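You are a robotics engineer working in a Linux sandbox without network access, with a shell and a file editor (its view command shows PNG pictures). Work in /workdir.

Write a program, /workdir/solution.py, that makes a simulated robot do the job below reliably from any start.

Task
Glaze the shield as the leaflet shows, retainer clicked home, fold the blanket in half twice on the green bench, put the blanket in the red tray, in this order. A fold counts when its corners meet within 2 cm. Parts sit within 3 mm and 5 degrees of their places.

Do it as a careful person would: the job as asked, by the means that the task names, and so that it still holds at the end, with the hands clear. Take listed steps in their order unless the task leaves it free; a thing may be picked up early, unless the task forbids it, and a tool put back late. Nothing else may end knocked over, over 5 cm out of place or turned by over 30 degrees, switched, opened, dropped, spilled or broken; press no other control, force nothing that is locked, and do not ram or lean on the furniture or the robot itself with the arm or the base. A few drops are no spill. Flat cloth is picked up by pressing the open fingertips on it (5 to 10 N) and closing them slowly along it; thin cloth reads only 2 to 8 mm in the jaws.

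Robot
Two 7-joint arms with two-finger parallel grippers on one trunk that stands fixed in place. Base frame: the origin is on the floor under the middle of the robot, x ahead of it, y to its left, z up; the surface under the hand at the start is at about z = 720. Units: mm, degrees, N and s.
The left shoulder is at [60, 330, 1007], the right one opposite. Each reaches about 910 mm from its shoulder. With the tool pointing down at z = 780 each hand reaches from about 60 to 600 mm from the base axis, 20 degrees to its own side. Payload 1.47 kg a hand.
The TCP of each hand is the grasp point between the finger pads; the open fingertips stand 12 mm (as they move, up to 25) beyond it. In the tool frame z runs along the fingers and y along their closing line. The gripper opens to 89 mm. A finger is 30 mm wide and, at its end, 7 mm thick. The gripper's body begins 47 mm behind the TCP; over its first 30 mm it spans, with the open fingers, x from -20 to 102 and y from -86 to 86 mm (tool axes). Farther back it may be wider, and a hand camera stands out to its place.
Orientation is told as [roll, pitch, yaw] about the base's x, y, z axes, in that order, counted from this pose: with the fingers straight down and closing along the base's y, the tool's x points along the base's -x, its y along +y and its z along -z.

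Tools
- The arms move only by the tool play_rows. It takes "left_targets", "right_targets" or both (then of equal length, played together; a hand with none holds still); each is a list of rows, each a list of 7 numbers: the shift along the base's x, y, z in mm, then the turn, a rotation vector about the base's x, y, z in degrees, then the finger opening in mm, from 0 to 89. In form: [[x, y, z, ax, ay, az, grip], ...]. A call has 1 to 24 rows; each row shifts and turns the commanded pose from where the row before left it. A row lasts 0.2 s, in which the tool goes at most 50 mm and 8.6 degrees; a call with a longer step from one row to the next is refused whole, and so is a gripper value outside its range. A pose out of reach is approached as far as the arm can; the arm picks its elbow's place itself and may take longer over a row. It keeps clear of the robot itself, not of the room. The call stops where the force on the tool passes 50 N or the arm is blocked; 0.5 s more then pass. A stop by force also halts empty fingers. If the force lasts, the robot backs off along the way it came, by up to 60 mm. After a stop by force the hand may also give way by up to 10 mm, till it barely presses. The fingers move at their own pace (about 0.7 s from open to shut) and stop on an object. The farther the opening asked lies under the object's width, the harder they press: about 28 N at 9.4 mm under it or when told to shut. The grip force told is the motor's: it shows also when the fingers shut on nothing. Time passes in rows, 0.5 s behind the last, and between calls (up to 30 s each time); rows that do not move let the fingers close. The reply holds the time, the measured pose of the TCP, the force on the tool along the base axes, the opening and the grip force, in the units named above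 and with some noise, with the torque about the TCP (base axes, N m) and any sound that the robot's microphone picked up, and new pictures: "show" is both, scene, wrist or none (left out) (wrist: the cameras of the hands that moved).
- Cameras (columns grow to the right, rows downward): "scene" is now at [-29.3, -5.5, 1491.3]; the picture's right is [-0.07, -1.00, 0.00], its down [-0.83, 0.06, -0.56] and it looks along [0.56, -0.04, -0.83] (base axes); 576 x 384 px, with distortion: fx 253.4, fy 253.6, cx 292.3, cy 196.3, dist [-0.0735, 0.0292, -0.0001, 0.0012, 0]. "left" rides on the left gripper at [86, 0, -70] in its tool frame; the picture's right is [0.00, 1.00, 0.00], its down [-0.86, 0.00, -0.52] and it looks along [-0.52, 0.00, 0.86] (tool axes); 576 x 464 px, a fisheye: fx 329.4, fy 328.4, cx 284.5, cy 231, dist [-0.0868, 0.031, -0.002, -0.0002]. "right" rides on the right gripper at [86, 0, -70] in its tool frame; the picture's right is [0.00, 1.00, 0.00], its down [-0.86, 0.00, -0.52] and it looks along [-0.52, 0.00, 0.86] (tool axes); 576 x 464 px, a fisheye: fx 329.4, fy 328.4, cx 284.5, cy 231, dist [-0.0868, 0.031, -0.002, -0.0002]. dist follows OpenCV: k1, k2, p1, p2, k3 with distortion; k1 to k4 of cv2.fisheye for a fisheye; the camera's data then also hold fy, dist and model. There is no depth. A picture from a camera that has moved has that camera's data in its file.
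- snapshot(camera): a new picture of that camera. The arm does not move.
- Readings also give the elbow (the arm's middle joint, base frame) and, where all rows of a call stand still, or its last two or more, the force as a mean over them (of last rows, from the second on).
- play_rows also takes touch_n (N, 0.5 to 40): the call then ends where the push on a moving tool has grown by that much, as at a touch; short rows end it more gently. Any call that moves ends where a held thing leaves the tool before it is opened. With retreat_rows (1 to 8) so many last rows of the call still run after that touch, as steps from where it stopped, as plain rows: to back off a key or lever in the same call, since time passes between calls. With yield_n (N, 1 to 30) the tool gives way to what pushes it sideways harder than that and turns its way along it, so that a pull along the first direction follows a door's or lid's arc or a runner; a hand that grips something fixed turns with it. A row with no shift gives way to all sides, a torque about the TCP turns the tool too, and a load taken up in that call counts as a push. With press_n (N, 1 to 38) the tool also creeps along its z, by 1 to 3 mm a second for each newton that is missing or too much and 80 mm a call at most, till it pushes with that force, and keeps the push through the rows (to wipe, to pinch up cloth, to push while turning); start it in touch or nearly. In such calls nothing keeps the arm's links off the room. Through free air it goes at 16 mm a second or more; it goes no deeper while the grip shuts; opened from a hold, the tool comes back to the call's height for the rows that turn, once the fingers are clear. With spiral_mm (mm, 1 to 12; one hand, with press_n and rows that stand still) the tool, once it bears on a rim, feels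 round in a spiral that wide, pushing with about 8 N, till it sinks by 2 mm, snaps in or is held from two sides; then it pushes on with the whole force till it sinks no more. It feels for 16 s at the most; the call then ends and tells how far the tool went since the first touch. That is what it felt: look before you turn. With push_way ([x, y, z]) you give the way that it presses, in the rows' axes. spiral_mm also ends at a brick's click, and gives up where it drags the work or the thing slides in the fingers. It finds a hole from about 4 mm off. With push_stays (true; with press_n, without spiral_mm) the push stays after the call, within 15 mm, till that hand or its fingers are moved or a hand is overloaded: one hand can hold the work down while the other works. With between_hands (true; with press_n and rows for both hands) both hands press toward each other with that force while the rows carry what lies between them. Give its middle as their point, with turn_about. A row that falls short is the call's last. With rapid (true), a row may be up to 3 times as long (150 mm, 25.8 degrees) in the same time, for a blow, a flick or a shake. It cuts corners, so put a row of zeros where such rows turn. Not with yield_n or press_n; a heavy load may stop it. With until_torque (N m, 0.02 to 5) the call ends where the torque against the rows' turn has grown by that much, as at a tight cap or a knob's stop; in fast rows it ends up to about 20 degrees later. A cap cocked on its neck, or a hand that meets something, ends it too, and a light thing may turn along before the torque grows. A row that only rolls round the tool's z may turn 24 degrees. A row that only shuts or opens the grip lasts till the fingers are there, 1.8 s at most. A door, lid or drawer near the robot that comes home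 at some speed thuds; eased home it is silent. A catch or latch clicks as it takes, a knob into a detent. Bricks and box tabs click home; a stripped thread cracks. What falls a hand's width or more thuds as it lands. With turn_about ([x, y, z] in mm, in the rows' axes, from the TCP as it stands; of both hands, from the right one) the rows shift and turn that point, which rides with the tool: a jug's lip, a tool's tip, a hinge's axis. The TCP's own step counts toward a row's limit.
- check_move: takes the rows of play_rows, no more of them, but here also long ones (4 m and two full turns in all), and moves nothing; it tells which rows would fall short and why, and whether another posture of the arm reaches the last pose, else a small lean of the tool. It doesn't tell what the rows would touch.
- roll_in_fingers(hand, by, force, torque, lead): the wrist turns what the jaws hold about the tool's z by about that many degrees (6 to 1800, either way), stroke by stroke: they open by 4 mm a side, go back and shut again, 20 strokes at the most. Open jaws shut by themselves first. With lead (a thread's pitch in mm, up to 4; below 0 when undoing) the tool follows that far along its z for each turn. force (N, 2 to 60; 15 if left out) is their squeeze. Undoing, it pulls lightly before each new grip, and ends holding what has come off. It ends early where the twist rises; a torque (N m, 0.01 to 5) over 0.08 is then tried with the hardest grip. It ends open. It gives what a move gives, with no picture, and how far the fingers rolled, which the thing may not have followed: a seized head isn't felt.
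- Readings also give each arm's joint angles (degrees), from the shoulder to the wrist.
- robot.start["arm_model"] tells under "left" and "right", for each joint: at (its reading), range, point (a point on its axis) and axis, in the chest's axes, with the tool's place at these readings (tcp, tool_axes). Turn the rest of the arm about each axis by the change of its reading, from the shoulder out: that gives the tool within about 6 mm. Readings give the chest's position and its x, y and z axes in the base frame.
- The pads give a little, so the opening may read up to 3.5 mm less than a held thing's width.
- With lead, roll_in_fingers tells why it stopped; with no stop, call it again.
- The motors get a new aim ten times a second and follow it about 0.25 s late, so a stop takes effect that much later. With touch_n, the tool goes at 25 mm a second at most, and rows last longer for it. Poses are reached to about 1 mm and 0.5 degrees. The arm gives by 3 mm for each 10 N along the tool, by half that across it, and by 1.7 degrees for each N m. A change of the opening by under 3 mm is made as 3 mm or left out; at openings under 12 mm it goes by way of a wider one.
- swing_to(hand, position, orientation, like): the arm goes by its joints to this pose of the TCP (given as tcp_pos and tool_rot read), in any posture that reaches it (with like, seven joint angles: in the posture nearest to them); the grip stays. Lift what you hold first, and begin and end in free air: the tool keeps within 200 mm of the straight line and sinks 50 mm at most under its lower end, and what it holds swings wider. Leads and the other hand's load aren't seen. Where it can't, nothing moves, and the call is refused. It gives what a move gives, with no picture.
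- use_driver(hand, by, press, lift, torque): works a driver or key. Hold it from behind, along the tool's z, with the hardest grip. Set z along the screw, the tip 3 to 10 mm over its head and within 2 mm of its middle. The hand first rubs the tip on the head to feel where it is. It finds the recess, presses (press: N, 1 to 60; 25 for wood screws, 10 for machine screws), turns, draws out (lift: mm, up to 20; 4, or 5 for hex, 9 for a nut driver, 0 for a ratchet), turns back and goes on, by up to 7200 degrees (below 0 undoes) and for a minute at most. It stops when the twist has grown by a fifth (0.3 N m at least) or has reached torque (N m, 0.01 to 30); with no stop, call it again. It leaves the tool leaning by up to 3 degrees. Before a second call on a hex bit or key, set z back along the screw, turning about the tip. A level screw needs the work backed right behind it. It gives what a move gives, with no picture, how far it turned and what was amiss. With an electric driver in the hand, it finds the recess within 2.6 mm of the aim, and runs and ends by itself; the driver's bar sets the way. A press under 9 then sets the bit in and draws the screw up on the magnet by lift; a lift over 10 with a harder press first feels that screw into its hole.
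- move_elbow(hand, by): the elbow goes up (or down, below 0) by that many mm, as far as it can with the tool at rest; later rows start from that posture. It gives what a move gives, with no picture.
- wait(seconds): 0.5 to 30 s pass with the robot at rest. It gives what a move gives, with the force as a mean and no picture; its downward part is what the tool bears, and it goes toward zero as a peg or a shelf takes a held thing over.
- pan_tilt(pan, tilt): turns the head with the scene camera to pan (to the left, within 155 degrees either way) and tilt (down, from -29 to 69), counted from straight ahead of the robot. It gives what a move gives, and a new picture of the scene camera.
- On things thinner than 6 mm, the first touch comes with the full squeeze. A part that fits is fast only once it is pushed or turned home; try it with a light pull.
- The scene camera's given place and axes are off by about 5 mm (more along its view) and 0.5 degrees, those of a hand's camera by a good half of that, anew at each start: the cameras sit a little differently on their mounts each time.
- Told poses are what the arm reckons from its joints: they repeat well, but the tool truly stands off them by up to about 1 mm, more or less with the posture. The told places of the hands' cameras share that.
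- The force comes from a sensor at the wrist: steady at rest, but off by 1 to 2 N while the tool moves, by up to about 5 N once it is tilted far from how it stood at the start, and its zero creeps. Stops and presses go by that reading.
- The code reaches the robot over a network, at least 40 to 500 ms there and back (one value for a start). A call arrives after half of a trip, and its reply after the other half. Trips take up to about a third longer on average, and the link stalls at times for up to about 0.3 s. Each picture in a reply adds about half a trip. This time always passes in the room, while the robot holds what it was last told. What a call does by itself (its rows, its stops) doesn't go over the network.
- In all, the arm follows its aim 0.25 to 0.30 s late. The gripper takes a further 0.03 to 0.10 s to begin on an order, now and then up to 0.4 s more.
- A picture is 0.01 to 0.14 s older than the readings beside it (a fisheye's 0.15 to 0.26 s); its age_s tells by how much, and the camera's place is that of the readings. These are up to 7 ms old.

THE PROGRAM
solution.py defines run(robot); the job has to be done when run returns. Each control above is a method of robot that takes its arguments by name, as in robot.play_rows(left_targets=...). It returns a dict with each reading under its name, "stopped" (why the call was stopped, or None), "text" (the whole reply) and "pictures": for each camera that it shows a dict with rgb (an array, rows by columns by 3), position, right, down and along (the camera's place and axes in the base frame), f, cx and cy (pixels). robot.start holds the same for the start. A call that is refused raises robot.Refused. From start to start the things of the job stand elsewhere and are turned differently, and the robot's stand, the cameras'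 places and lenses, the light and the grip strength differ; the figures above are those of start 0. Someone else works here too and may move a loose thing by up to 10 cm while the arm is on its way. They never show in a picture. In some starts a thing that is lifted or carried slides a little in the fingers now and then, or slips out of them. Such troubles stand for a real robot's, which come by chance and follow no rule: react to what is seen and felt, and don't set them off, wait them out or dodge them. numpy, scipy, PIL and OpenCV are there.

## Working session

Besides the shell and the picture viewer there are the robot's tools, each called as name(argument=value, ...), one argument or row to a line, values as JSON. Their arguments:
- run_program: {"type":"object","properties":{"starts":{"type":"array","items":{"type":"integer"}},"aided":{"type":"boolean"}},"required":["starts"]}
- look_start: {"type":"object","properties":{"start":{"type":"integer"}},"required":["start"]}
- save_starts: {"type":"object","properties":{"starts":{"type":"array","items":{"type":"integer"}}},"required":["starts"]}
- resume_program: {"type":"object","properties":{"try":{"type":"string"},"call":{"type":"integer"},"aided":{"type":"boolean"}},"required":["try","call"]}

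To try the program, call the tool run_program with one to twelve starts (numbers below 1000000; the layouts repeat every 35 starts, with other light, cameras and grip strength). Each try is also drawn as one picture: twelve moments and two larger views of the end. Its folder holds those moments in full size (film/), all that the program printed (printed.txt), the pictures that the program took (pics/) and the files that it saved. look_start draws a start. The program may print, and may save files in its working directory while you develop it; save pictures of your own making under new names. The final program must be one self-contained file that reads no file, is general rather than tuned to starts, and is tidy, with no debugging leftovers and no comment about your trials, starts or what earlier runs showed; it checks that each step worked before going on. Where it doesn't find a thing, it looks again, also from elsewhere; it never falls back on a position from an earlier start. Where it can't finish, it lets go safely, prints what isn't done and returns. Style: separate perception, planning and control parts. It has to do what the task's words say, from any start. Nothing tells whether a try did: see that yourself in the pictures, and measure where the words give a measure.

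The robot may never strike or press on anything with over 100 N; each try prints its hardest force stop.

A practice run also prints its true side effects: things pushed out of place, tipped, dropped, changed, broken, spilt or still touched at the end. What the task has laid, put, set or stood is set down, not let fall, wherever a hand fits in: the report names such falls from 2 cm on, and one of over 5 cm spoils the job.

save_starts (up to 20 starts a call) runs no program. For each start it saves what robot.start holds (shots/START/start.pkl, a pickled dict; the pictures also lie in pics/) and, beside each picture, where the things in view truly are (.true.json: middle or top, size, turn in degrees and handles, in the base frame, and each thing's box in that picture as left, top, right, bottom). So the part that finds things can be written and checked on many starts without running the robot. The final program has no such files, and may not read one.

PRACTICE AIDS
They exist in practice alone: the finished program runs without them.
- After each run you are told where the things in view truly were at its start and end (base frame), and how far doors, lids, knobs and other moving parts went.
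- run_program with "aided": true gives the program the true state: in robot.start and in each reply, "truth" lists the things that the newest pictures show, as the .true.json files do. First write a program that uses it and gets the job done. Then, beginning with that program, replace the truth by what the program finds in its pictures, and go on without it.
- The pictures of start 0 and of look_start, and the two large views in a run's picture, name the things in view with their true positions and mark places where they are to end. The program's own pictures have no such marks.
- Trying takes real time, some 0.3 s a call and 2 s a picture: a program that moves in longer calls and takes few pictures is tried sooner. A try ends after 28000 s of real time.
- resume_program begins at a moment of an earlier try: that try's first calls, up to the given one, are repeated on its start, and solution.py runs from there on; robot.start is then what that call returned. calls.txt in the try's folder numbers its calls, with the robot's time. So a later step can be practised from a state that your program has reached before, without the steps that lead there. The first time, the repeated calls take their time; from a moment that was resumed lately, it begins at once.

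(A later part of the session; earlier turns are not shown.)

run_program(
  starts=[2,5,6,7,8,9,10,11],
  aided=true,
)

```text
start 2: the program ran to its end; ended at 173 s after 69 calls; force stops 0; side effects: none; picture: runs/009_start2/film.png
truly, at the start (base frame, mm): cover lens middle [441.0, 328.0, 733.0], turned 0.0 degrees; cover lens middle [437.0, 484.0, 733.0], turned -4.0 degrees; filter lens middle [443.0, 403.0, 733.0], turned 4.0 degrees; lens retainer middle [491.0, 211.0, 726.0], turned 3.0 degrees; blanket middle [612.0, -17.0, 739.0], its own corners [[651.0, 53.0, 721.0], [747.0, -46.0, 721.0], [519.0, -109.0, 721.0], [543.0, 121.0, 722.0]], 33% lying open; green bench top [695.0, 80.0, 720.0], turned -90.0 degrees; blanket tray top [610.0, -310.0, 724.0], turned -90.0 degrees; hand shield middle [706.0, 415.0, 744.0], turned -90.0 degrees
truly, at the end (base frame, mm): cover lens middle [607.0, 415.0, 734.0], turned -90.0 degrees; cover lens middle [437.0, 484.0, 733.0], turned -4.0 degrees; filter lens middle [600.0, 438.0, 744.0], turned -54.0 degrees; lens retainer middle [491.0, 211.0, 726.0], turned 3.0 degrees; blanket middle [612.0, -17.0, 739.0], its own corners [[651.0, 53.0, 721.0], [747.0, -46.0, 721.0], [519.0, -109.0, 721.0], [543.0, 121.0, 722.0]], 33% lying open; green bench top [695.0, 80.0, 720.0], turned -90.0 degrees; blanket tray top [610.0, -310.0, 724.0], turned -90.0 degrees; hand shield middle [706.0, 415.0, 744.0], turned -90.0 degrees; red tray middle [610.0, -310.0, 737.0], turned -90.0 degrees

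start 5: the program ran to its end; ended at 176 s after 66 calls; force stops 0; side effects: none; picture: runs/009_start5/film.png
truly, at the start (base frame, mm): cover lens middle [389.0, 227.0, 733.0], turned 1.0 degrees; cover lens middle [379.0, 389.0, 733.0], turned 8.0 degrees; filter lens middle [390.0, 299.0, 733.0], turned -3.0 degrees; lens retainer middle [560.0, 156.0, 726.0], turned 0.0 degrees; blanket middle [512.0, -114.0, 742.0], its own corners [[534.0, -61.0, 721.0], [631.0, -139.0, 721.0], [427.0, -201.0, 721.0], [432.0, -4.0, 721.0]], 25% lying open; green bench top [645.0, -20.0, 720.0], turned -90.0 degrees; blanket tray top [560.0, -410.0, 724.0], turned -90.0 degrees; red tray middle [560.0, -410.0, 737.0], turned -90.0 degrees; hand shield middle [656.0, 315.0, 744.0], turned -90.0 degrees
truly, at the end (base frame, mm): cover lens middle [552.0, 307.0, 739.0], turned -89.0 degrees; filter lens middle [553.0, 307.0, 736.0], turned -89.0 degrees; lens retainer middle [552.0, 307.0, 747.0], turned -89.0 degrees; blanket middle [512.0, -114.0, 742.0], its own corners [[534.0, -61.0, 721.0], [631.0, -139.0, 721.0], [427.0, -201.0, 721.0], [432.0, -4.0, 721.0]], 25% lying open; green bench top [645.0, -20.0, 720.0], turned -90.0 degrees; blanket tray top [560.0, -410.0, 724.0], turned -90.0 degrees; hand shield middle [651.0, 309.0, 744.0], turned -89.0 degrees; red tray middle [560.0, -410.0, 737.0], turned -90.0 degrees

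start 6: the program ran to its end; ended at 640 s after 254 calls; force stops 0; side effects: none; picture: runs/009_start6/film.png
truly, at the start (base frame, mm): cover lens middle [385.0, 270.0, 733.0], turned 0.0 degrees; cover lens middle [376.0, 446.0, 733.0], turned 9.0 degrees; filter lens middle [389.0, 351.0, 733.0], turned 7.0 degrees; lens retainer middle [341.0, -7.0, 726.0], turned 102.0 degrees; blanket middle [607.0, -4.0, 742.0], its own corners [[641.0, 69.0, 721.0], [724.0, -49.0, 721.0], [550.0, -108.0, 721.0], [536.0, 102.0, 721.0]], 24% lying open; blanket tray top [560.0, -360.0, 724.0], turned -90.0 degrees; hand shield middle [656.0, 365.0, 744.0], turned -90.0 degrees; red tray middle [560.0, -360.0, 737.0], turned -90.0 degrees
truly, at the end (base frame, mm): cover lens middle [567.0, 364.0, 745.0], turned -133.0 degrees; filter lens middle [559.0, 361.0, 736.0], turned -89.0 degrees; lens retainer middle [455.0, 181.0, 726.0], turned 108.0 degrees; blanket middle [607.0, -4.0, 742.0], its own corners [[641.0, 69.0, 721.0], [724.0, -49.0, 721.0], [550.0, -108.0, 721.0], [536.0, 102.0, 721.0]], 24% lying open; blanket tray top [560.0, -360.0, 724.0], turned -90.0 degrees; hand shield middle [657.0, 362.0, 744.0], turned -89.0 degrees; red tray middle [560.0, -360.0, 737.0], turned -90.0 degrees

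start 7: the program ran to its end; ended at 262 s after 111 calls; force stops 0; side effects: none; picture: runs/009_start7/film.png
truly, at the start (base frame, mm): cover lens middle [435.0, 220.0, 733.0], turned 0.0 degrees; cover lens middle [437.0, 395.0, 733.0], turned -5.0 degrees; filter lens middle [426.0, 313.0, 733.0], turned 1.0 degrees; lens retainer middle [428.0, 126.0, 726.0], turned -36.0 degrees; blanket middle [541.0, -101.0, 737.0], its own corners [[570.0, -38.0, 721.0], [660.0, -133.0, 721.0], [426.0, -156.0, 721.0], [463.0, 32.0, 722.0]], 31% lying open; green bench top [695.0, -20.0, 720.0], turned -90.0 degrees; blanket tray top [610.0, -410.0, 724.0], turned -90.0 degrees; red tray middle [610.0, -410.0, 737.0], turned -90.0 degrees; hand shield middle [706.0, 315.0, 744.0], turned -90.0 degrees
truly, at the end (base frame, mm): cover lens middle [601.0, 305.0, 739.0], turned -88.0 degrees; filter lens middle [601.0, 306.0, 736.0], turned -88.0 degrees; lens retainer middle [600.0, 306.0, 747.0], turned -88.0 degrees; blanket middle [541.0, -101.0, 737.0], its own corners [[570.0, -38.0, 721.0], [660.0, -133.0, 721.0], [426.0, -156.0, 721.0], [463.0, 32.0, 722.0]], 31% lying open; green bench top [695.0, -20.0, 720.0], turned -90.0 degrees; blanket tray top [610.0, -410.0, 724.0], turned -90.0 degrees; hand shield middle [699.0, 309.0, 744.0], turned -88.0 degrees; red tray middle [610.0, -410.0, 737.0], turned -90.0 degrees

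start 8: the program ran to its end; ended at 182 s after 80 calls; force stops 0; side effects: none; picture: runs/009_start8/film.png
truly, at the start (base frame, mm): cover lens middle [485.0, 270.0, 733.0], turned 0.0 degrees; cover lens middle [488.0, 443.0, 733.0], turned 0.0 degrees; filter lens middle [488.0, 348.0, 733.0], turned 3.0 degrees; lens retainer middle [495.0, 165.0, 726.0], turned 4.0 degrees; blanket middle [649.0, -25.0, 738.0], its own corners [[675.0, 23.0, 721.0], [769.0, -68.0, 725.0], [571.0, -74.0, 721.0], [516.0, 112.0, 721.0]], 34% lying open; green bench top [745.0, 30.0, 720.0], turned -90.0 degrees; blanket tray top [660.0, -360.0, 724.0], turned -90.0 degrees; hand shield middle [756.0, 365.0, 744.0], turned -90.0 degrees
truly, at the end (base frame, mm): cover lens middle [652.0, 359.0, 739.0], turned -89.0 degrees; filter lens middle [652.0, 359.0, 736.0], turned -89.0 degrees; lens retainer middle [651.0, 359.0, 747.0], turned -89.0 degrees; blanket middle [649.0, -25.0, 738.0], its own corners [[675.0, 23.0, 721.0], [769.0, -68.0, 725.0], [571.0, -74.0, 721.0], [516.0, 112.0, 721.0]], 34% lying open; blanket tray top [660.0, -360.0, 724.0], turned -90.0 degrees; hand shield middle [750.0, 361.0, 744.0], turned -89.0 degrees

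start 9: the program ran to its end; ended at 218 s after 84 calls; force stops 0; side effects: none; picture: runs/009_start9/film.png
truly, at the start (base frame, mm): cover lens middle [477.0, 271.0, 733.0], turned -3.0 degrees; cover lens middle [477.0, 445.0, 733.0], turned 0.0 degrees; filter lens middle [483.0, 358.0, 733.0], turned 3.0 degrees; lens retainer middle [496.0, 159.0, 726.0], turned -8.0 degrees; blanket middle [637.0, -27.0, 740.0], its own corners [[658.0, 48.0, 721.0], [754.0, -53.0, 721.0], [529.0, -105.0, 721.0], [545.0, 89.0, 722.0]], 29% lying open; green bench top [745.0, 30.0, 720.0], turned -90.0 degrees; blanket tray top [660.0, -360.0, 724.0], turned -90.0 degrees; hand shield middle [756.0, 365.0, 744.0], turned -90.0 degrees; red tray middle [660.0, -360.0, 737.0], turned -90.0 degrees
truly, at the end (base frame, mm): cover lens middle [654.0, 360.0, 739.0], turned -89.0 degrees; filter lens middle [655.0, 360.0, 736.0], turned -89.0 degrees; lens retainer middle [655.0, 361.0, 747.0], turned -89.0 degrees; blanket middle [637.0, -27.0, 740.0], its own corners [[658.0, 48.0, 721.0], [754.0, -53.0, 721.0], [529.0, -105.0, 721.0], [545.0, 89.0, 722.0]], 29% lying open; green bench top [745.0, 30.0, 720.0], turned -90.0 degrees; blanket tray top [660.0, -360.0, 724.0], turned -90.0 degrees; hand shield middle [753.0, 362.0, 744.0], turned -89.0 degrees

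start 10: the program ran to its end; ended at 183 s after 79 calls; force stops 0; side effects: none; picture: runs/009_start10/film.png
truly, at the start (base frame, mm): cover lens middle [378.0, 319.0, 733.0], turned -13.0 degrees; cover lens middle [380.0, 490.0, 733.0], turned 14.0 degrees; filter lens middle [392.0, 407.0, 733.0], turned 4.0 degrees; lens retainer middle [427.0, 229.0, 726.0], turned -1.0 degrees; blanket middle [518.0, -18.0, 742.0], its own corners [[548.0, 44.0, 721.0], [640.0, -63.0, 721.0], [426.0, -76.0, 721.0], [472.0, 95.0, 721.0]], 25% lying open; green bench top [645.0, 80.0, 720.0], turned -90.0 degrees; blanket tray top [560.0, -310.0, 724.0], turned -90.0 degrees; hand shield middle [656.0, 415.0, 744.0], turned -90.0 degrees; red tray middle [560.0, -310.0, 737.0], turned -90.0 degrees
truly, at the end (base frame, mm): cover lens middle [554.0, 409.0, 739.0], turned -88.0 degrees; filter lens middle [554.0, 409.0, 736.0], turned -88.0 degrees; lens retainer middle [554.0, 409.0, 747.0], turned -88.0 degrees; blanket middle [518.0, -18.0, 742.0], its own corners [[548.0, 44.0, 721.0], [640.0, -63.0, 721.0], [426.0, -76.0, 721.0], [472.0, 95.0, 721.0]], 25% lying open; green bench top [645.0, 80.0, 720.0], turned -90.0 degrees; blanket tray top [560.0, -310.0, 724.0], turned -90.0 degrees; hand shield middle [653.0, 412.0, 744.0], turned -88.0 degrees; red tray middle [560.0, -310.0, 737.0], turned -90.0 degrees

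start 11: the program ran to its end; ended at 720 s after 311 calls; force stops 0; side effects: none; picture: runs/009_start11/film.png
truly, at the start (base frame, mm): cover lens middle [482.0, 223.0, 733.0], turned 1.0 degrees; cover lens middle [480.0, 384.0, 733.0], turned -5.0 degrees; filter lens middle [488.0, 312.0, 733.0], turned -3.0 degrees; lens retainer middle [522.0, 122.0, 726.0], turned 37.0 degrees; blanket middle [724.0, -97.0, 740.0], its own corners [[745.0, -25.0, 721.0], [839.0, -127.0, 721.0], [608.0, -160.0, 721.0], [659.0, 23.0, 722.0]], 27% lying open; green bench top [745.0, -20.0, 720.0], turned -90.0 degrees; blanket tray top [660.0, -410.0, 724.0], turned -90.0 degrees; red tray middle [660.0, -410.0, 737.0], turned -90.0 degrees
truly, at the end (base frame, mm): cover lens middle [586.0, 275.0, 743.0], turned -82.0 degrees; filter lens middle [618.0, 278.0, 736.0], turned -82.0 degrees; lens retainer middle [522.0, 122.0, 726.0], turned 37.0 degrees; blanket middle [724.0, -97.0, 740.0], its own corners [[745.0, -25.0, 721.0], [839.0, -127.0, 721.0], [608.0, -160.0, 721.0], [659.0, 23.0, 722.0]], 27% lying open; green bench top [745.0, -20.0, 720.0], turned -90.0 degrees; blanket tray top [660.0, -410.0, 724.0], turned -90.0 degrees; hand shield middle [715.0, 292.0, 744.0], turned -82.0 degrees
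```

```bash
cd /workdir; cut -c1-420 runs/009_start6/log.txt; for s in 2 5 7 8 9 10 11; do echo == $s; grep -E "^(OUTCOME|CRASH|inserted|touched)" runs/009_start$s/log.txt | sed 's/stopped in row//; s/(left hand): the force on the tool changed//' | cut -c1-110; done
```

```text
S [656. 365.]
pocket [556.9 358.  748.2] 90.24 1.00
calibrated [557.  365.2 744. ] 90.00 [ 0.5  2.9  6.4  0.3  0.2 -0.2] 1.00
candidates cover [(0.75, [385.0, 439.0, 746.0]), (0.61, [393.0, 267.0, 746.0]), (0.52, [621.0, 341.0, 746.0]), (0.5, [237.0, 205.0, 724.0]), (0.47, [91.0, 51.0, 724.0])]
measured cover (array([376.5, 445.6, 733.3]), 8.8, 0.4) 0.98
grip 0 0.47 50.00 [0.1 0.  0. ] [ 0.6 -0.1  0.6]
OUTCOME 0 cover lost
candidates cover [(0.8, [423.0, 437.0, 746.0]), (0.73, [393.0, 277.0, 746.0]), (0.46, [527.0, 349.0, 724.0]), (0.43, [285.0, 361.0, 734.0]), (0.51, [259.0, 385.0, 734.0])]
measured cover (array([415.3, 437. , 733.4]), 167.3, 0.6) 0.98
grip 0 -0.13 50.00 [-0.2 -0.2  0.1] [-0.3  0.3  0.1]
carry [-0.7  0.1 20. ] [-0.3 -0.2  0. ] 0.91 over 1.68 pocket [-0.2  0.1  0. ] 90.02 1.00
inserted stopped in row 2 (left hand): the force on the tool changed  gap 2.16 [-1.3  1.4 -8.8] [0.7 0.2 0.5]
OUTCOME 0 cover seated
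candidates filter [(0.97, [383.0, 353.0, 724.0])]
measured filter (array([384. , 350.7, 730.7]), 5.6, 5.7) 0.51
candidates filter []
candidates filter []
candidates filter [(0.94, [379.0, 353.0, 724.0])]
measured filter (array([383. , 350.8, 730.8]), 5.0, 7.0) 0.47
candidates filter [(0.81, [383.0, 353.0, 724.0])]
measured filter (array([389.8, 350.7, 734.5]), 7.1, 0.3) 0.59
grip 0 0.07 50.00 [0.  0.3 0. ] [ 0.6 -0.5  0.2]
carry [-1.3  0.1 20.8] [-0.4  0.1 -0.1] 0.66 over 0.49 pocket [-0.8 -1.4  0. ] 90.29 1.00
inserted stopped in row 24 (left hand): the force on the tool changed gap 0.10 [-0.5 -0.1 -8.9] [-0.4  0.3  1.9]
OUTCOME 1 filter seated
candidates cover [(0.64, [564.0, 364.0, 724.0]), (0.62, [392.0, 268.0, 746.0]), (0.52, [140.0, -68.0, 746.0]), (0.51, [236.0, 206.0, 724.0]), (0.5, [622.0, 342.0, 734.0])]
measured cover (array([519.8, 345.8, 729.6]), 87.5, 41.8) 0.33
measured cover (array([385.5, 269.8, 734.4]), 0.1, 0.2) 0.99
grip 0 -0.37 50.00 [-0.2 -0.4  0.5] [-0.2  0.2 -0.2]
carry [-0.3  0.  20.6] [ 1. -0. -0.] 0.98 over 1.39 pocket [-0.2 -0.6  0. ] 90.25 1.00
inserted stopped in row 22 (left hand): the force on the tool changed gap 0.57 [-0.8  0.7 -5.4] [ 0.1 -0.2  0.8]
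OUTCOME 2 cover seated
candidates retainer [(0.9, [354.0, 5.0, 746.0])]
measured retainer (array([341.3,  -7. , 727.7]), 102.2, 0.7) 1.00
grip 0 0.37 50.00 [ 0.  -0.1 -0.1] [-0.4  0.2  0.6]
carry [ 0.1  0.1 22.4] [ 0.4 -0.  -0.1] 1.00 over -6.15 pocket [-0.2 -0.4  0. ] 90.52 1.00
inserted stopped in row 21 (left hand): the force on the tool changed gap 2.17 [-0.9  0.6 -1.8] [0.5 0.6 1.1]
carry [ 0.   0.1 22.5] [ 0.5 -0.  -0. ] 1.00 over -6.16 pocket [-0.6 -0.9  0. ] 90.70 1.00
inserted stopped in row 22 (left hand): the force on the tool changed gap 2.24 [-0.3  0.5 -1.8] [0.2 0.2 0.8]
carry [ 0.   0.2 22.5] [ 0.6 -0.   0. ] 1.00 over -6.12 pocket [-0.7 -0.6  0. ] 90.71 1.00
inserted stopped in row 21 (left hand): the force on the tool changed gap 2.43 [-0.6  0.9 -1.6] [0.3 0.8 0.9]
carry [-0.   0.2 22.5] [ 0.5 -0.  -0. ] 1.00 over -6.15 pocket [-2.1 -1.1  0. ] 90.65 1.00
inserted stopped in row 14 (left hand): the force on the tool changed gap 8.76 [-0.1  0.2  4.8] [0.3 0.  1.1]
OUTCOME 3 retainer blocked
candidates cover [(0.62, [552.0, 366.0, 734.0]), (0.46, [524.0, 338.0, 724.0]), (0.56, [620.0, 346.0, 746.0]), (0.59, [646.0, 310.0, 724.0]), (0.39, [302.0, 276.0, 746.0])]
measured cover (array([555.3, 356.7, 744.8]), 90.7, 1.6) 0.70
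grip 0 -0.01 38.30 [-0.1 -0.3  0.1] [-0.1 -0.1 -0. ]
OUTCOME 2 cover missed
candidates cover [(0.65, [551.0, 367.0, 734.0]), (0.55, [619.0, 343.0, 734.0]), (0.41, [523.0, 315.0, 724.0]), (0.56, [639.0, 313.0, 724.0]), (0.37, [305.0, 299.0, 746.0])]
measured cover (array([555. , 357. , 743.8]), 90.9, 1.5) 0.70
grip 0 -0.41 38.10 [-0.3  0.2  1.6] [0.5 0.4 0.4]
OUTCOME 2 cover missed
candidates cover [(0.65, [551.0, 365.0, 734.0]), (0.55, [617.0, 339.0, 724.0]), (0.41, [523.0, 315.0, 724.0]), (0.56, [639.0, 311.0, 724.0]), (0.36, [305.0, 271.0, 746.0])]
measured cover (array([552.8, 356.3, 744.7]), 91.1, 9.9) 0.72
grip 0 0.94 38.10 [ 1.3 -0.1  2. ] [ 0.7 -1.   1.5]
OUTCOME 2 cover missed
candidates cover [(0.66, [551.0, 366.0, 734.0]), (0.5, [619.0, 340.0, 724.0]), (0.45, [641.0, 312.0, 724.0]), (0.38, [303.0, 300.0, 746.0]), (0.36, [303.0, 412.0, 746.0])]
measured cover (array([554.8, 356.9, 744.3]), 90.8, 1.5) 0.69
grip 0 0.22 38.10 [-0.3 -0.3 -0.2] [ 1.1 -0.1  0.3]
OUTCOME 2 cover missed
candidates cover [(0.63, [551.0, 367.0, 734.0]), (0.46, [525.0, 339.0, 724.0]), (0.55, [615.0, 339.0, 724.0]), (0.58, [645.0, 311.0, 724.0]), (0.38, [305.0, 273.0, 746.0])]
measured cover (array([552.2, 356.8, 741.3]), 91.2, 3.6) 0.72
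grip 0 -0.02 38.10 [-9.8  0.3 10.7] [-3.1 -0.1  3.6]
OUTCOME 2 cover missed
candidates cover [(0.68, [560.0, 363.0, 746.0]), (0.52, [622.0, 341.0, 724.0]), (0.47, [644.0, 313.0, 724.0]), (0.39, [302.0, 299.0, 746.0]), (0.36, [302.0, 411.0, 746.0])]
measured cover (array([556.8, 357. , 741.5]), 91.1, 3.3) 0.74
grip 0 -0.78 35.60 [-2.9  1.   3. ] [-1.4  0.9  4.6]
OUTCOME 2 cover missed
candidates cover [(0.68, [563.0, 367.0, 734.0]), (0.54, [629.0, 341.0, 724.0]), (0.52, [651.0, 313.0, 724.0]), (0.35, [307.0, 273.0, 746.0]), (0.31, [307.0, 411.0, 746.0])]
measured cover (array([564.9, 357.4, 744.2]), 91.1, 2.1) 0.72
grip 0 0.03 38.30 [-0.3 -0.1  1.8] [ 0.2 -0.4  0.3]
OUTCOME 2 cover missed
candidates cover [(0.66, [565.0, 365.0, 746.0]), (0.5, [629.0, 339.0, 724.0]), (0.48, [653.0, 313.0, 724.0]), (0.33, [319.0, 275.0, 746.0])]
measured cover (array([561.9, 357.6, 741. ]), 90.0, 3.7) 0.72
grip 0 -0.03 39.20 [-0.5  0.2  0.5] [ 3.9 -0.6  4.4]
OUTCOME 2 cover missed
candidates cover [(0.66, [564.0, 366.0, 746.0]), (0.56, [626.0, 340.0, 724.0]), (0.56, [652.0, 314.0, 724.0]), (0.33, [312.0, 274.0, 746.0])]
measured cover (array([563. , 357.7, 744.1]), 90.9, 1.2) 0.72
grip 0 0.05 37.50 [-0.2  0.3  0. ] [-0.  -0.4  0. ]
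OUTCOME 2 cover missed
candidates cover [(0.64, [563.0, 358.0, 746.0]), (0.41, [627.0, 340.0, 724.0]), (0.31, [313.0, 274.0, 746.0])]
measured cover (array([563. , 357.6, 744.4]), 91.0, 2.6) 0.71
grip 0 -0.59 37.50 [-0.7 -0.1  1.1] [-0.1 -0.5  0.4]
OUTCOME 2 cover missed
candidates cover [(0.64, [563.0, 366.0, 746.0]), (0.55, [625.0, 340.0, 724.0]), (0.42, [533.0, 316.0, 724.0]), (0.55, [651.0, 314.0, 724.0]), (0.33, [313.0, 270.0, 746.0])]
measured cover (array([560.2, 357.4, 741.4]), 89.8, 3.4) 0.68
grip 0 1.06 36.50 [ 0.1 -0.4  5. ] [ 1.7 -0.7  3.9]
OUTCOME 2 cover missed
candidates cover [(0.65, [562.0, 365.0, 746.0]), (0.55, [624.0, 339.0, 724.0]), (0.55, [652.0, 313.0, 724.0]), (0.33, [318.0, 277.0, 746.0])]
measured cover (array([561.7, 357.3, 745.3]), 91.0, 2.9) 0.74
grip 0 -0.46 38.30 [-0.2  0.1  0. ] [-0.2 -0.2 -0.4]
OUTCOME 2 cover missed
candidates cover [(0.65, [558.0, 365.0, 734.0]), (0.53, [626.0, 339.0, 724.0]), (0.51, [648.0, 311.0, 724.0]), (0.32, [312.0, 271.0, 746.0])]
measured cover (array([558.4, 356.7, 744. ]), 90.3, 10.9) 0.69
grip 0 -0.17 49.10 [ 0.1 -0.4 -0.8] [-0.1  0.5  0.1]
OUTCOME 2 cover lost
candidates cover [(0.75, [548.0, 374.0, 746.0]), (0.52, [524.0, 330.0, 724.0]), (0.53, [624.0, 342.0, 734.0]), (0.61, [650.0, 312.0, 724.0]), (0.37, [306.0, 278.0, 746.0])]
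measured cover (array([549.3, 375.8, 745.3]), 48.1, 0.5) 0.99
grip 0 0.17 38.10 [-0.1  0.6  6.6] [2.1 0.5 4.5]
OUTCOME 2 cover missed
candidates cover [(0.8, [551.0, 374.0, 746.0]), (0.52, [623.0, 340.0, 724.0]), (0.53, [645.0, 312.0, 724.0]), (0.43, [299.0, 320.0, 746.0]), (0.37, [299.0, 430.0, 746.0])]
measured cover (array([552.1, 375.6, 746.8]), 48.2, 0.9) 0.99
grip 0 0.64 37.50 [0.5 0.3 3.4] [ 1.3 -0.2  3.5]
OUTCOME 2 cover missed
candidates cover [(0.81, [560.0, 368.0, 746.0]), (0.5, [634.0, 346.0, 746.0]), (0.49, [650.0, 312.0, 724.0]), (0.42, [302.0, 318.0, 746.0]), (0.36, [302.0, 432.0, 746.0])]
measured cover (array([560.5, 368. , 745.7]), 47.2, 0.6) 0.97
grip 0 0.41 38.90 [-0.7  0.2  7. ] [ 1.7 -0.1  4.1]
OUTCOME 2 cover missed
candidates cover [(0.66, [565.0, 366.0, 746.0]), (0.4, [607.0, 372.0, 746.0]), (0.57, [653.0, 312.0, 724.0]), (0.37, [313.0, 284.0, 746.0])]
measured cover (array([564.1, 366.1, 746.2]), 47.4, 0.3) 0.94
grip 0 -0.12 38.30 [ 0.2 -0.4  1.8] [ 1.2 -0.3  3.8]
OUTCOME 2 cover missed
candidates cover [(0.75, [558.0, 370.0, 746.0]), (0.36, [634.0, 340.0, 734.0]), (0.34, [314.0, 282.0, 746.0])]
measured cover (array([558.8, 371.1, 745.7]), 47.1, 0.5) 0.97
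grip 0 -0.20 35.90 [-0.9  0.4  8.4] [ 0.7 -0.7  4.4]
OUTCOME 2 cover missed
candidates cover [(0.63, [563.0, 367.0, 746.0]), (0.39, [607.0, 373.0, 746.0]), (0.44, [633.0, 347.0, 746.0]), (0.59, [653.0, 311.0, 724.0]), (0.36, [315.0, 289.0, 746.0])]
measured cover (array([562.6, 367.2, 744.6]), 46.4, 0.3) 0.95
grip 0 1.47 37.50 [ 0.2 -0.2  0.5] [-0.6 -0.9  2. ]
OUTCOME 2 cover missed
END [('cover ', [567.0, 364.0, 745.0], -133.0, 0), ('cover ', [559.0, 361.0, 734.0], -89.0, 0), ('filter', [559.0, 361.0, 736.0], -89.0, 0), ('lens r', [455.0, 181.0, 726.0], 108.0, 0), ('hand s', [657.0, 362.0, 744.0], -89.0, 0)] 640.20
CRASH Traceback (most recent call last):
  File "solution.py", line 929, in run
    try: fn(Spy(robot))
         ~~^^^^^^^^^^^^
  File "solution.py", line 938, in experiment
    try: G.glaze()
         ~~~~~~~^^
  File "solution.py", line 706, in glaze
    raise Trouble(f"the {self.ORDER[step]} would not go into the shield")
<run_path>.Trouble: the cover would not go into the shield

== 2
inserted  3   gap 1.60 [-0.6  0.6 -9.4] [-0.2 -0.2  1.1]
OUTCOME 0 cover seated
OUTCOME 1 filter lost
OUTCOME 1 filter lost
touched early 0 5.13
OUTCOME 1 filter missed
CRASH Traceback (most recent call last):
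== 5
inserted  3   gap 1.80 [-1.5  2.2 -9.2] [0.1 0.2 0.6]
OUTCOME 0 cover seated
inserted None gap -0.12 [-0.6  0.4 -9.1] [-4.   0.5  5.8]
OUTCOME 1 filter seated
inserted  22  gap 2.70 [-1.7  0.8 -3.3] [-0.4  0.1  1. ]
OUTCOME 2 cover seated
inserted  21  gap 1.54 [-1.9  1.1 -2.5] [-0.1  0.5  1. ]
inserted  22  gap 1.28 [-0.3  0.3 -2.7] [-0.1  0.9  0.9]
OUTCOME 3 retainer seated
== 7
inserted  3   gap 0.63 [ -1.5   1.4 -10.4] [-0.4  0.4  0.7]
OUTCOME 0 cover seated
inserted  24  gap 1.11 [-0.5  0.3 -7.9] [-0.1  0.2  0.6]
OUTCOME 1 filter seated
inserted  22  gap 1.06 [-1.8  0.9 -4.9] [-0.2  0.6  1.3]
OUTCOME 2 cover seated
inserted  17  gap 3.64 [-0.3  1.  -0.4] [0.8 2.3 0.9]
inserted  22  gap 1.79 [-0.9  1.1 -2.2] [0.1 0.8 0.8]
inserted  22  gap 1.80 [-1.1  0.2 -2.2] [0.  0.9 1.7]
inserted  22  gap 1.58 [-0.7  0.9 -2.4] [0.8 1.  0.6]
OUTCOME 3 retainer blocked
OUTCOME 2 cover askew
inserted  22  gap 0.50 [-0.9  0.5 -5.5] [-0.1  0.6  0.7]
OUTCOME 2 cover seated
inserted  21  gap 1.39 [-1.5  0.2 -2.6] [0.3 1.5 0.9]
OUTCOME 3 retainer seated
== 8
inserted  3   gap 0.93 [ -1.6   1.5 -10.1] [-0.6  0.   0.7]
OUTCOME 0 cover seated
inserted None gap -0.67 [-0.9  1.2 -9.7] [-1.1  0.   4.1]
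OUTCOME 1 filter seated
OUTCOME 2 cover missed
OUTCOME 2 cover missed
inserted  23  gap 0.88 [-0.7  0.9 -5.1] [-0.1  0.4  1.4]
OUTCOME 2 cover seated
inserted  19  gap 3.68 [-1.5  1.9 -0.3] [ 0.  -0.3  0.7]
inserted  22  gap 1.14 [-0.3  0.8 -2.9] [1.7 0.1 0.6]
OUTCOME 3 retainer seated
== 9
OUTCOME 0 cover missed
OUTCOME 0 cover missed
OUTCOME 0 cover missed
inserted  3   gap 0.64 [ -0.5   0.5 -10.4] [-0.1  0.3  0.9]
OUTCOME 0 cover seated
inserted None gap -0.93 [-0.9  1.  -9.9] [-1.  -0.8  3.7]
OUTCOME 1 filter seated
inserted  23  gap 1.44 [-1.2  0.6 -4.6] [0.3 0.2 1.3]
OUTCOME 2 cover seated
inserted  21  gap 1.28 [-1.4  0.8 -2.7] [0.2 0.6 0.9]
OUTCOME 3 retainer seated
== 10
inserted  24  gap 2.76 [-1.5  1.4 -8.2] [-0.5  0.2  0.8]
OUTCOME 0 cover seated
OUTCOME 1 filter lost
OUTCOME 1 filter askew
inserted  23  gap 1.13 [-1.4  0.5 -7.9] [-0.6  0.1  0.4]
OUTCOME 1 filter seated
inserted  23  gap 0.85 [-1.1  0.2 -5.2] [-0.5  0.5  0. ]
OUTCOME 2 cover seated
inserted  22  gap 1.43 [-1.6  1.1 -2.6] [-0.3 -0.2  1. ]
OUTCOME 3 retainer seated
== 11
OUTCOME 0 cover lost
inserted  3   gap 3.18 [-1.4  1.5 -7.8] [0.1 0.2 1. ]
inserted  24  gap 3.10 [-1.1  1.6 -7.9] [ 0.1 -0.2  0.8]
inserted  24  gap 3.03 [-1.6  1.3 -8. ] [-0.1  0.3  0.8]
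inserted  3   gap 3.14 [-1.6  0.7 -7.9] [0.1 0.  0.6]
OUTCOME 0 cover blocked
inserted  17  gap 11.18 [-0.9  1.5  0.2] [1.4 0.  0.6]
OUTCOME 0 cover lost
OUTCOME 0 cover missed
OUTCOME 0 cover missed
inserted None gap 1.60 [-0.6  1.  -9.4] [-2.9  0.7  7.7]
inserted  3   gap 1.81 [-0.9  1.7 -9.2] [-0.1  0.   1.8]
inserted None gap 1.57 [-1.1  1.  -9.4] [-3.8  0.7  8. ]
inserted  2   gap 1.48 [-0.5  1.1 -9.5] [0.1 0.5 1.3]
OUTCOME 0 cover seated
inserted  24  gap 1.83 [-0.5  0.5 -7.2] [0.  0.7 1. ]
OUTCOME 1 filter seated
inserted  20  gap 4.22 [-1.5  1.4 -1.8] [0.2 0.8 1.5]
inserted  22  gap 4.18 [-1.4  0.3 -1.8] [0.5 0.4 1.3]
inserted  20  gap 4.04 [-1.2  1.5 -2. ] [0.9 0.7 1.8]
inserted  22  gap 3.59 [-1.   0.2 -2.4] [0.9 0.5 1.3]
OUTCOME 2 cover blocked
OUTCOME 1 filter seated
inserted  21  gap 3.32 [-0.4  1.5 -2.7] [0.  0.1 2. ]
inserted  20  gap 3.64 [-0.5  0.9 -2.4] [ 0.3 -0.2  1.3]
inserted  22  gap 2.89 [-1.4  0.8 -3.1] [0.3 0.4 1.4]
inserted  22  gap 3.31 [-1.4  1.9 -2.7] [0.2 0.2 1.7]
OUTCOME 2 cover blocked
OUTCOME 1 filter missed
inserted  24  gap 1.10 [-1.3  1.1 -7.9] [0.3 0.1 0.8]
OUTCOME 1 filter seated
inserted  16  gap 7.57 [-0.3  0.9  1.6] [2.2 0.5 2.5]
inserted  18  gap 6.64 [-1.   0.6  0.6] [1.8 0.5 2.7]
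OUTCOME 2 cover lost
inserted  22  gap 3.79 [-1.1  0.8 -2.2] [-0.3 -0.2  1.5]
inserted  21  gap 4.46 [-1.2  1.2 -1.5] [ 0.4 -0.3  2. ]
inserted  21  gap 4.37 [-1.1  1.8 -1.6] [ 0.  -0.2  1.2]
inserted  21  gap 3.86 [-1.7  1.7 -2.1] [0.2 0.3 1.3]
OUTCOME 2 cover blocked
OUTCOME 1 filter missed
inserted  24  gap 0.57 [-1.3  1.2 -8.4] [0.  0.1 0.9]
OUTCOME 1 filter seated
inserted  22  gap 3.86 [-0.8  1.9 -2.1] [0.1 0.3 1.8]
inserted  21  gap 3.52 [-0.9  1.9 -2.5] [0.7 0.4 1.7]
inserted  21  gap 3.88 [-1.2  1.2 -2.1] [0.  0.4 1.4]
inserted  20  gap 3.83 [-1.5  1.4 -2.2] [0.3 0.6 1.5]
OUTCOME 2 cover blocked
CRASH Traceback (most recent call last):
```

```bash
cd /workdir && ls src runs | head -120 && wc -l src/*.py && cat mk.sh
```

```text
runs:
003_start3
004_start0
005_start0
005_start2
005_start3
005_start8
006_start0
006_start2
006_start22
006_start27
006_start3
006_start4
006_start8
007_start0
007_start1
007_start10
007_start2
007_start3
007_start4
007_start5
007_start6
007_start8
007_start9
008_start0
008_start1
008_start2
008_start3
008_start4
008_start5
009_start10
009_start11
009_start2
009_start5
009_start6
009_start7
009_start8
009_start9

src:
a_head.py
b_cam.py
c_ctl.py
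d_outline.py
dev.py
e_parts.py
f_reach.py
g_glplan.py
h_hands.py
i_glaze.py
old
x_gl.py
  112 src/a_head.py
  102 src/b_cam.py
  122 src/c_ctl.py
   76 src/d_outline.py
   46 src/dev.py
  164 src/e_parts.py
   51 src/f_reach.py
   63 src/g_glplan.py
  108 src/h_hands.py
  209 src/i_glaze.py
   10 src/x_gl.py
 1063 total
#!/bin/bash
# mk.sh experiment : builds a development solution
cd /workdir/src; cat a_head.py b_cam.py e_parts.py d_outline.py f_reach.py g_glplan.py $(ls g_clplan.py 2>/dev/null) h_hands.py i_glaze.py $(ls j_fold.py 2>/dev/null) dev.py $1.py > ../solution.py
cd ..; python3 -c "import ast;ast.parse(open('solution.py').read())" && (python3 -m pyflakes solution.py 2>/dev/null | grep -v "imported but\|redefinition" | head)
```

```bash
cd /workdir && cat src/a_head.py src/b_cam.py
```

```text
import copy
import itertools
from collections import namedtuple

import cv2
import numpy as np
from scipy import ndimage, optimize
from scipy.spatial.transform import Rotation

BENCH_Z = 720.0
HANDS = ("left", "right")
SIDE = {"left": 1, "right": -1}
OTHER = {"left": "right", "right": "left"}


class Trouble(Exception):
    """A step that did not work and cannot be put right."""


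def note(*words):
    pass


# ---------------------------------------------------------------- geometry

def unit(v):
    v = np.asarray(v, float)
    return v / max(np.linalg.norm(v), 1e-9)


def heading(v):
    return float(np.degrees(np.arctan2(v[1], v[0])))


def towards(degrees):
    return np.array([np.cos(np.radians(degrees)), np.sin(np.radians(degrees))])


def across(v):
    return np.array([-v[1], v[0]])


def wrap(angle, period=360.0):
    return (angle + period / 2) % period - period / 2


def at(xy, z):
    return np.array([xy[0], xy[1], z], float)


def turn(rotvec):
    return Rotation.from_rotvec(rotvec, degrees=True).as_matrix()


TOOL_DOWN = np.diag([-1.0, 1.0, -1.0])


class Pose(namedtuple("Pose", "p yaw lean")):
    """A TCP place, the turn about the fingers (not wrapped) and the fingers' lean from straight down."""

    def __new__(cls, p, yaw, lean=(0.0, 0.0)):
        return super().__new__(cls, np.array(p, float), float(yaw), np.array(lean, float))

    @classmethod
    def of(cls, p, axes, near_yaw):
        lean = unit(axes[:2, 2]) * np.degrees(np.arccos(np.clip(-axes[2, 2], -1, 1)))
        yaw = heading((turn([-lean[1], lean[0], 0]) @ axes @ TOOL_DOWN)[:, 0])
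        return cls(p, near_yaw + wrap(yaw - near_yaw), lean)

    @property
    def axes(self):
        return turn([self.lean[1], -self.lean[0], 0]) @ turn([0, 0, self.yaw]) @ TOOL_DOWN

    def shifted(self, dx=0.0, dy=0.0, dz=0.0):
        return Pose(self.p + [dx, dy, dz], self.yaw, self.lean)

    def with_z(self, z):
        return Pose(at(self.p, z), self.yaw, self.lean)

    def blend(self, other, share):
        return Pose(*(a + (b - a) * share for a, b in zip(self, other)))



class Box(namedtuple("Box", "centre axes size")):
    """A rigid part: its middle, its axes as columns (along, across, up) and its measures."""

    @classmethod
    def level(cls, centre, yaw, size):
        return cls(np.array(centre, float), turn([0, 0, yaw]), np.array(size, float))

    @property
    def yaw(self):
        return heading(self.axes[:, 0])

    @property
    def tilt(self):
        return float(np.degrees(np.arccos(np.clip(self.axes[2, 2], -1, 1))))

    def point(self, local):
        return self.centre + np.asarray(local, float) @ self.axes.T

    def local(self, point):
        return (np.asarray(point, float) - self.centre) @ self.axes

    def changed(self, change):
        """Shifted (mm) and turned (degrees) along its own axes."""
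        return Box(self.point(change[:3]), self.axes @ turn(change[3:]), self.size)

    def facing(self, yaw):
        """The same box, its long axis counted the way that lies nearer to this yaw."""
        return self if abs(wrap(self.yaw - yaw)) <= 90 else self.changed([0, 0, 0, 0, 0, 180])

# -------------------------------------------------------------- perception

class Grid:
    """A level window on the bench, as a picture whose rows run along `ahead` and columns to its left."""

    def __init__(self, centre, half, step, yaw=0.0):
        self.centre, self.step = np.array(centre[:2], float), step
        self.axes = np.array([towards(yaw), towards(yaw + 90)])
        self.shape = tuple(2 * int(round(h / step)) + 1 for h in np.broadcast_to(half, 2))
        self.middle = (np.array(self.shape) - 1) / 2
        self.xy = self.place(np.moveaxis(np.indices(self.shape), 0, -1))

    def place(self, cell):
        return self.centre + ((np.asarray(cell, float) - self.middle) * self.step) @ self.axes

    def cell(self, xy):
        return (np.asarray(xy, float)[..., :2] - self.centre) @ self.axes.T / self.step + self.middle

    def points(self, z):
        return np.dstack([self.xy, np.full(self.shape, float(z))])


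class View:
    """One picture with its camera model."""

    def __init__(self, picture):
        self.rgb = np.asarray(picture["rgb"], np.float32)
        self.origin = np.array(picture["position"], float)
        u, _, vt = np.linalg.svd(np.array([picture["right"], picture["down"], picture["along"]], float))
        self.axes = u @ vt
        self.focal = np.array([picture["f"], picture.get("fy", picture["f"])], float)
        self.centre = np.array([picture["cx"], picture["cy"]], float)
        self.dist = np.array(picture.get("dist", np.zeros(5)), float)
        self.fisheye = picture.get("model") == "fisheye"

    def remounted(self, mount):
        """The same picture from a camera shifted (mm) and turned (degrees) along its own axes."""
        other = copy.copy(self)
        other.origin, other.axes = self.origin + mount[:3] @ self.axes, turn(mount[3:]) @ self.axes
        return other

    def project(self, points):
        x, y, z = np.moveaxis((np.asarray(points, float) - self.origin) @ self.axes.T, -1, 0)
        k = self.dist
        if self.fisheye:
            r = np.hypot(x, y) + 1e-9
            t = np.minimum(np.arctan2(r, z), 1.5)
            gain = t * (1 + t ** 2 * (k[0] + t ** 2 * (k[1] + t ** 2 * (k[2] + t ** 2 * k[3])))) / r
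            flat = x * gain, y * gain
        else:
            x, y = (np.clip(v / np.maximum(z, 1e-3), -2, 2) for v in (x, y))
            r2 = x * x + y * y
            gain = 1 + r2 * (k[0] + r2 * (k[1] + r2 * k[4]))
            flat = (x * gain + 2 * k[2] * x * y + k[3] * (r2 + 2 * x * x),
                    y * gain + 2 * k[3] * x * y + k[2] * (r2 + 2 * y * y))
        return np.stack(flat, -1) * self.focal + self.centre

    def sample(self, points, image=None):
        """The picture's values at a 2-d array of points; zero outside the picture."""
        uv = self.project(points).astype(np.float32)
        return cv2.remap(self.rgb if image is None else image, uv[..., 0], uv[..., 1], cv2.INTER_LINEAR)

    def top(self, grid, z, image=None):
        return self.sample(grid.points(z), image)


def hues(rgb, blur=0.8):
    """Log ratios of red to green and of green to blue, and the brightness."""
    soft = cv2.GaussianBlur(rgb, (0, 0), blur) + 3.0
    logs = np.log(soft)
    return logs[..., 0] - logs[..., 1], logs[..., 1] - logs[..., 2], soft.max(-1)


def colour_classes(rgb):
    """Masks of the bench's, the blanket's, the tray's, the mat's and the retainer's colours."""
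    rg, gb, bright = hues(rgb)
    lit = bright > 22
    green = lit & (rg < 0.02) & (gb > 0.14) & (gb < 0.6)
    if green.sum() > 0.03 * green.size:
        rg = rg - np.clip(np.median(rg[green]) + 0.13, -0.1, 0.1)
        gb = gb - np.clip(np.median(gb[green]) - 0.31, -0.1, 0.1)
        lit = bright > np.where(rg > 0.2, 0.55, 0.35) * np.median(bright[green])
    yellow = lit & (gb > 0.75) & (rg < 0.42) & (gb > 0.45 + 2.2 * rg)
    red = lit & (rg > 0.75) & (gb < 0.62 * rg)
    mat = lit & (rg > 0.36) & (rg <= 0.75) & (gb < 0.62 * rg)
    cloth = lit & (rg > 0.2) & (rg + gb > 0.56) & ~yellow & ~red & ~mat
    bench = lit & (rg <= 0.2) & (gb - rg > 0.22) & (gb < 0.75)
    return dict(bench=bench, cloth=cloth, red=red, mat=mat, yellow=yellow)


def disc(radius):
    size = 2 * int(round(radius)) + 1
    return cv2.getStructuringElement(cv2.MORPH_ELLIPSE, (size, size))


def largest_blob(mask):
    labels, count = ndimage.label(mask)
    if not count:
        return mask
    return labels == 1 + np.argmax(np.bincount(labels.ravel())[1:])
```

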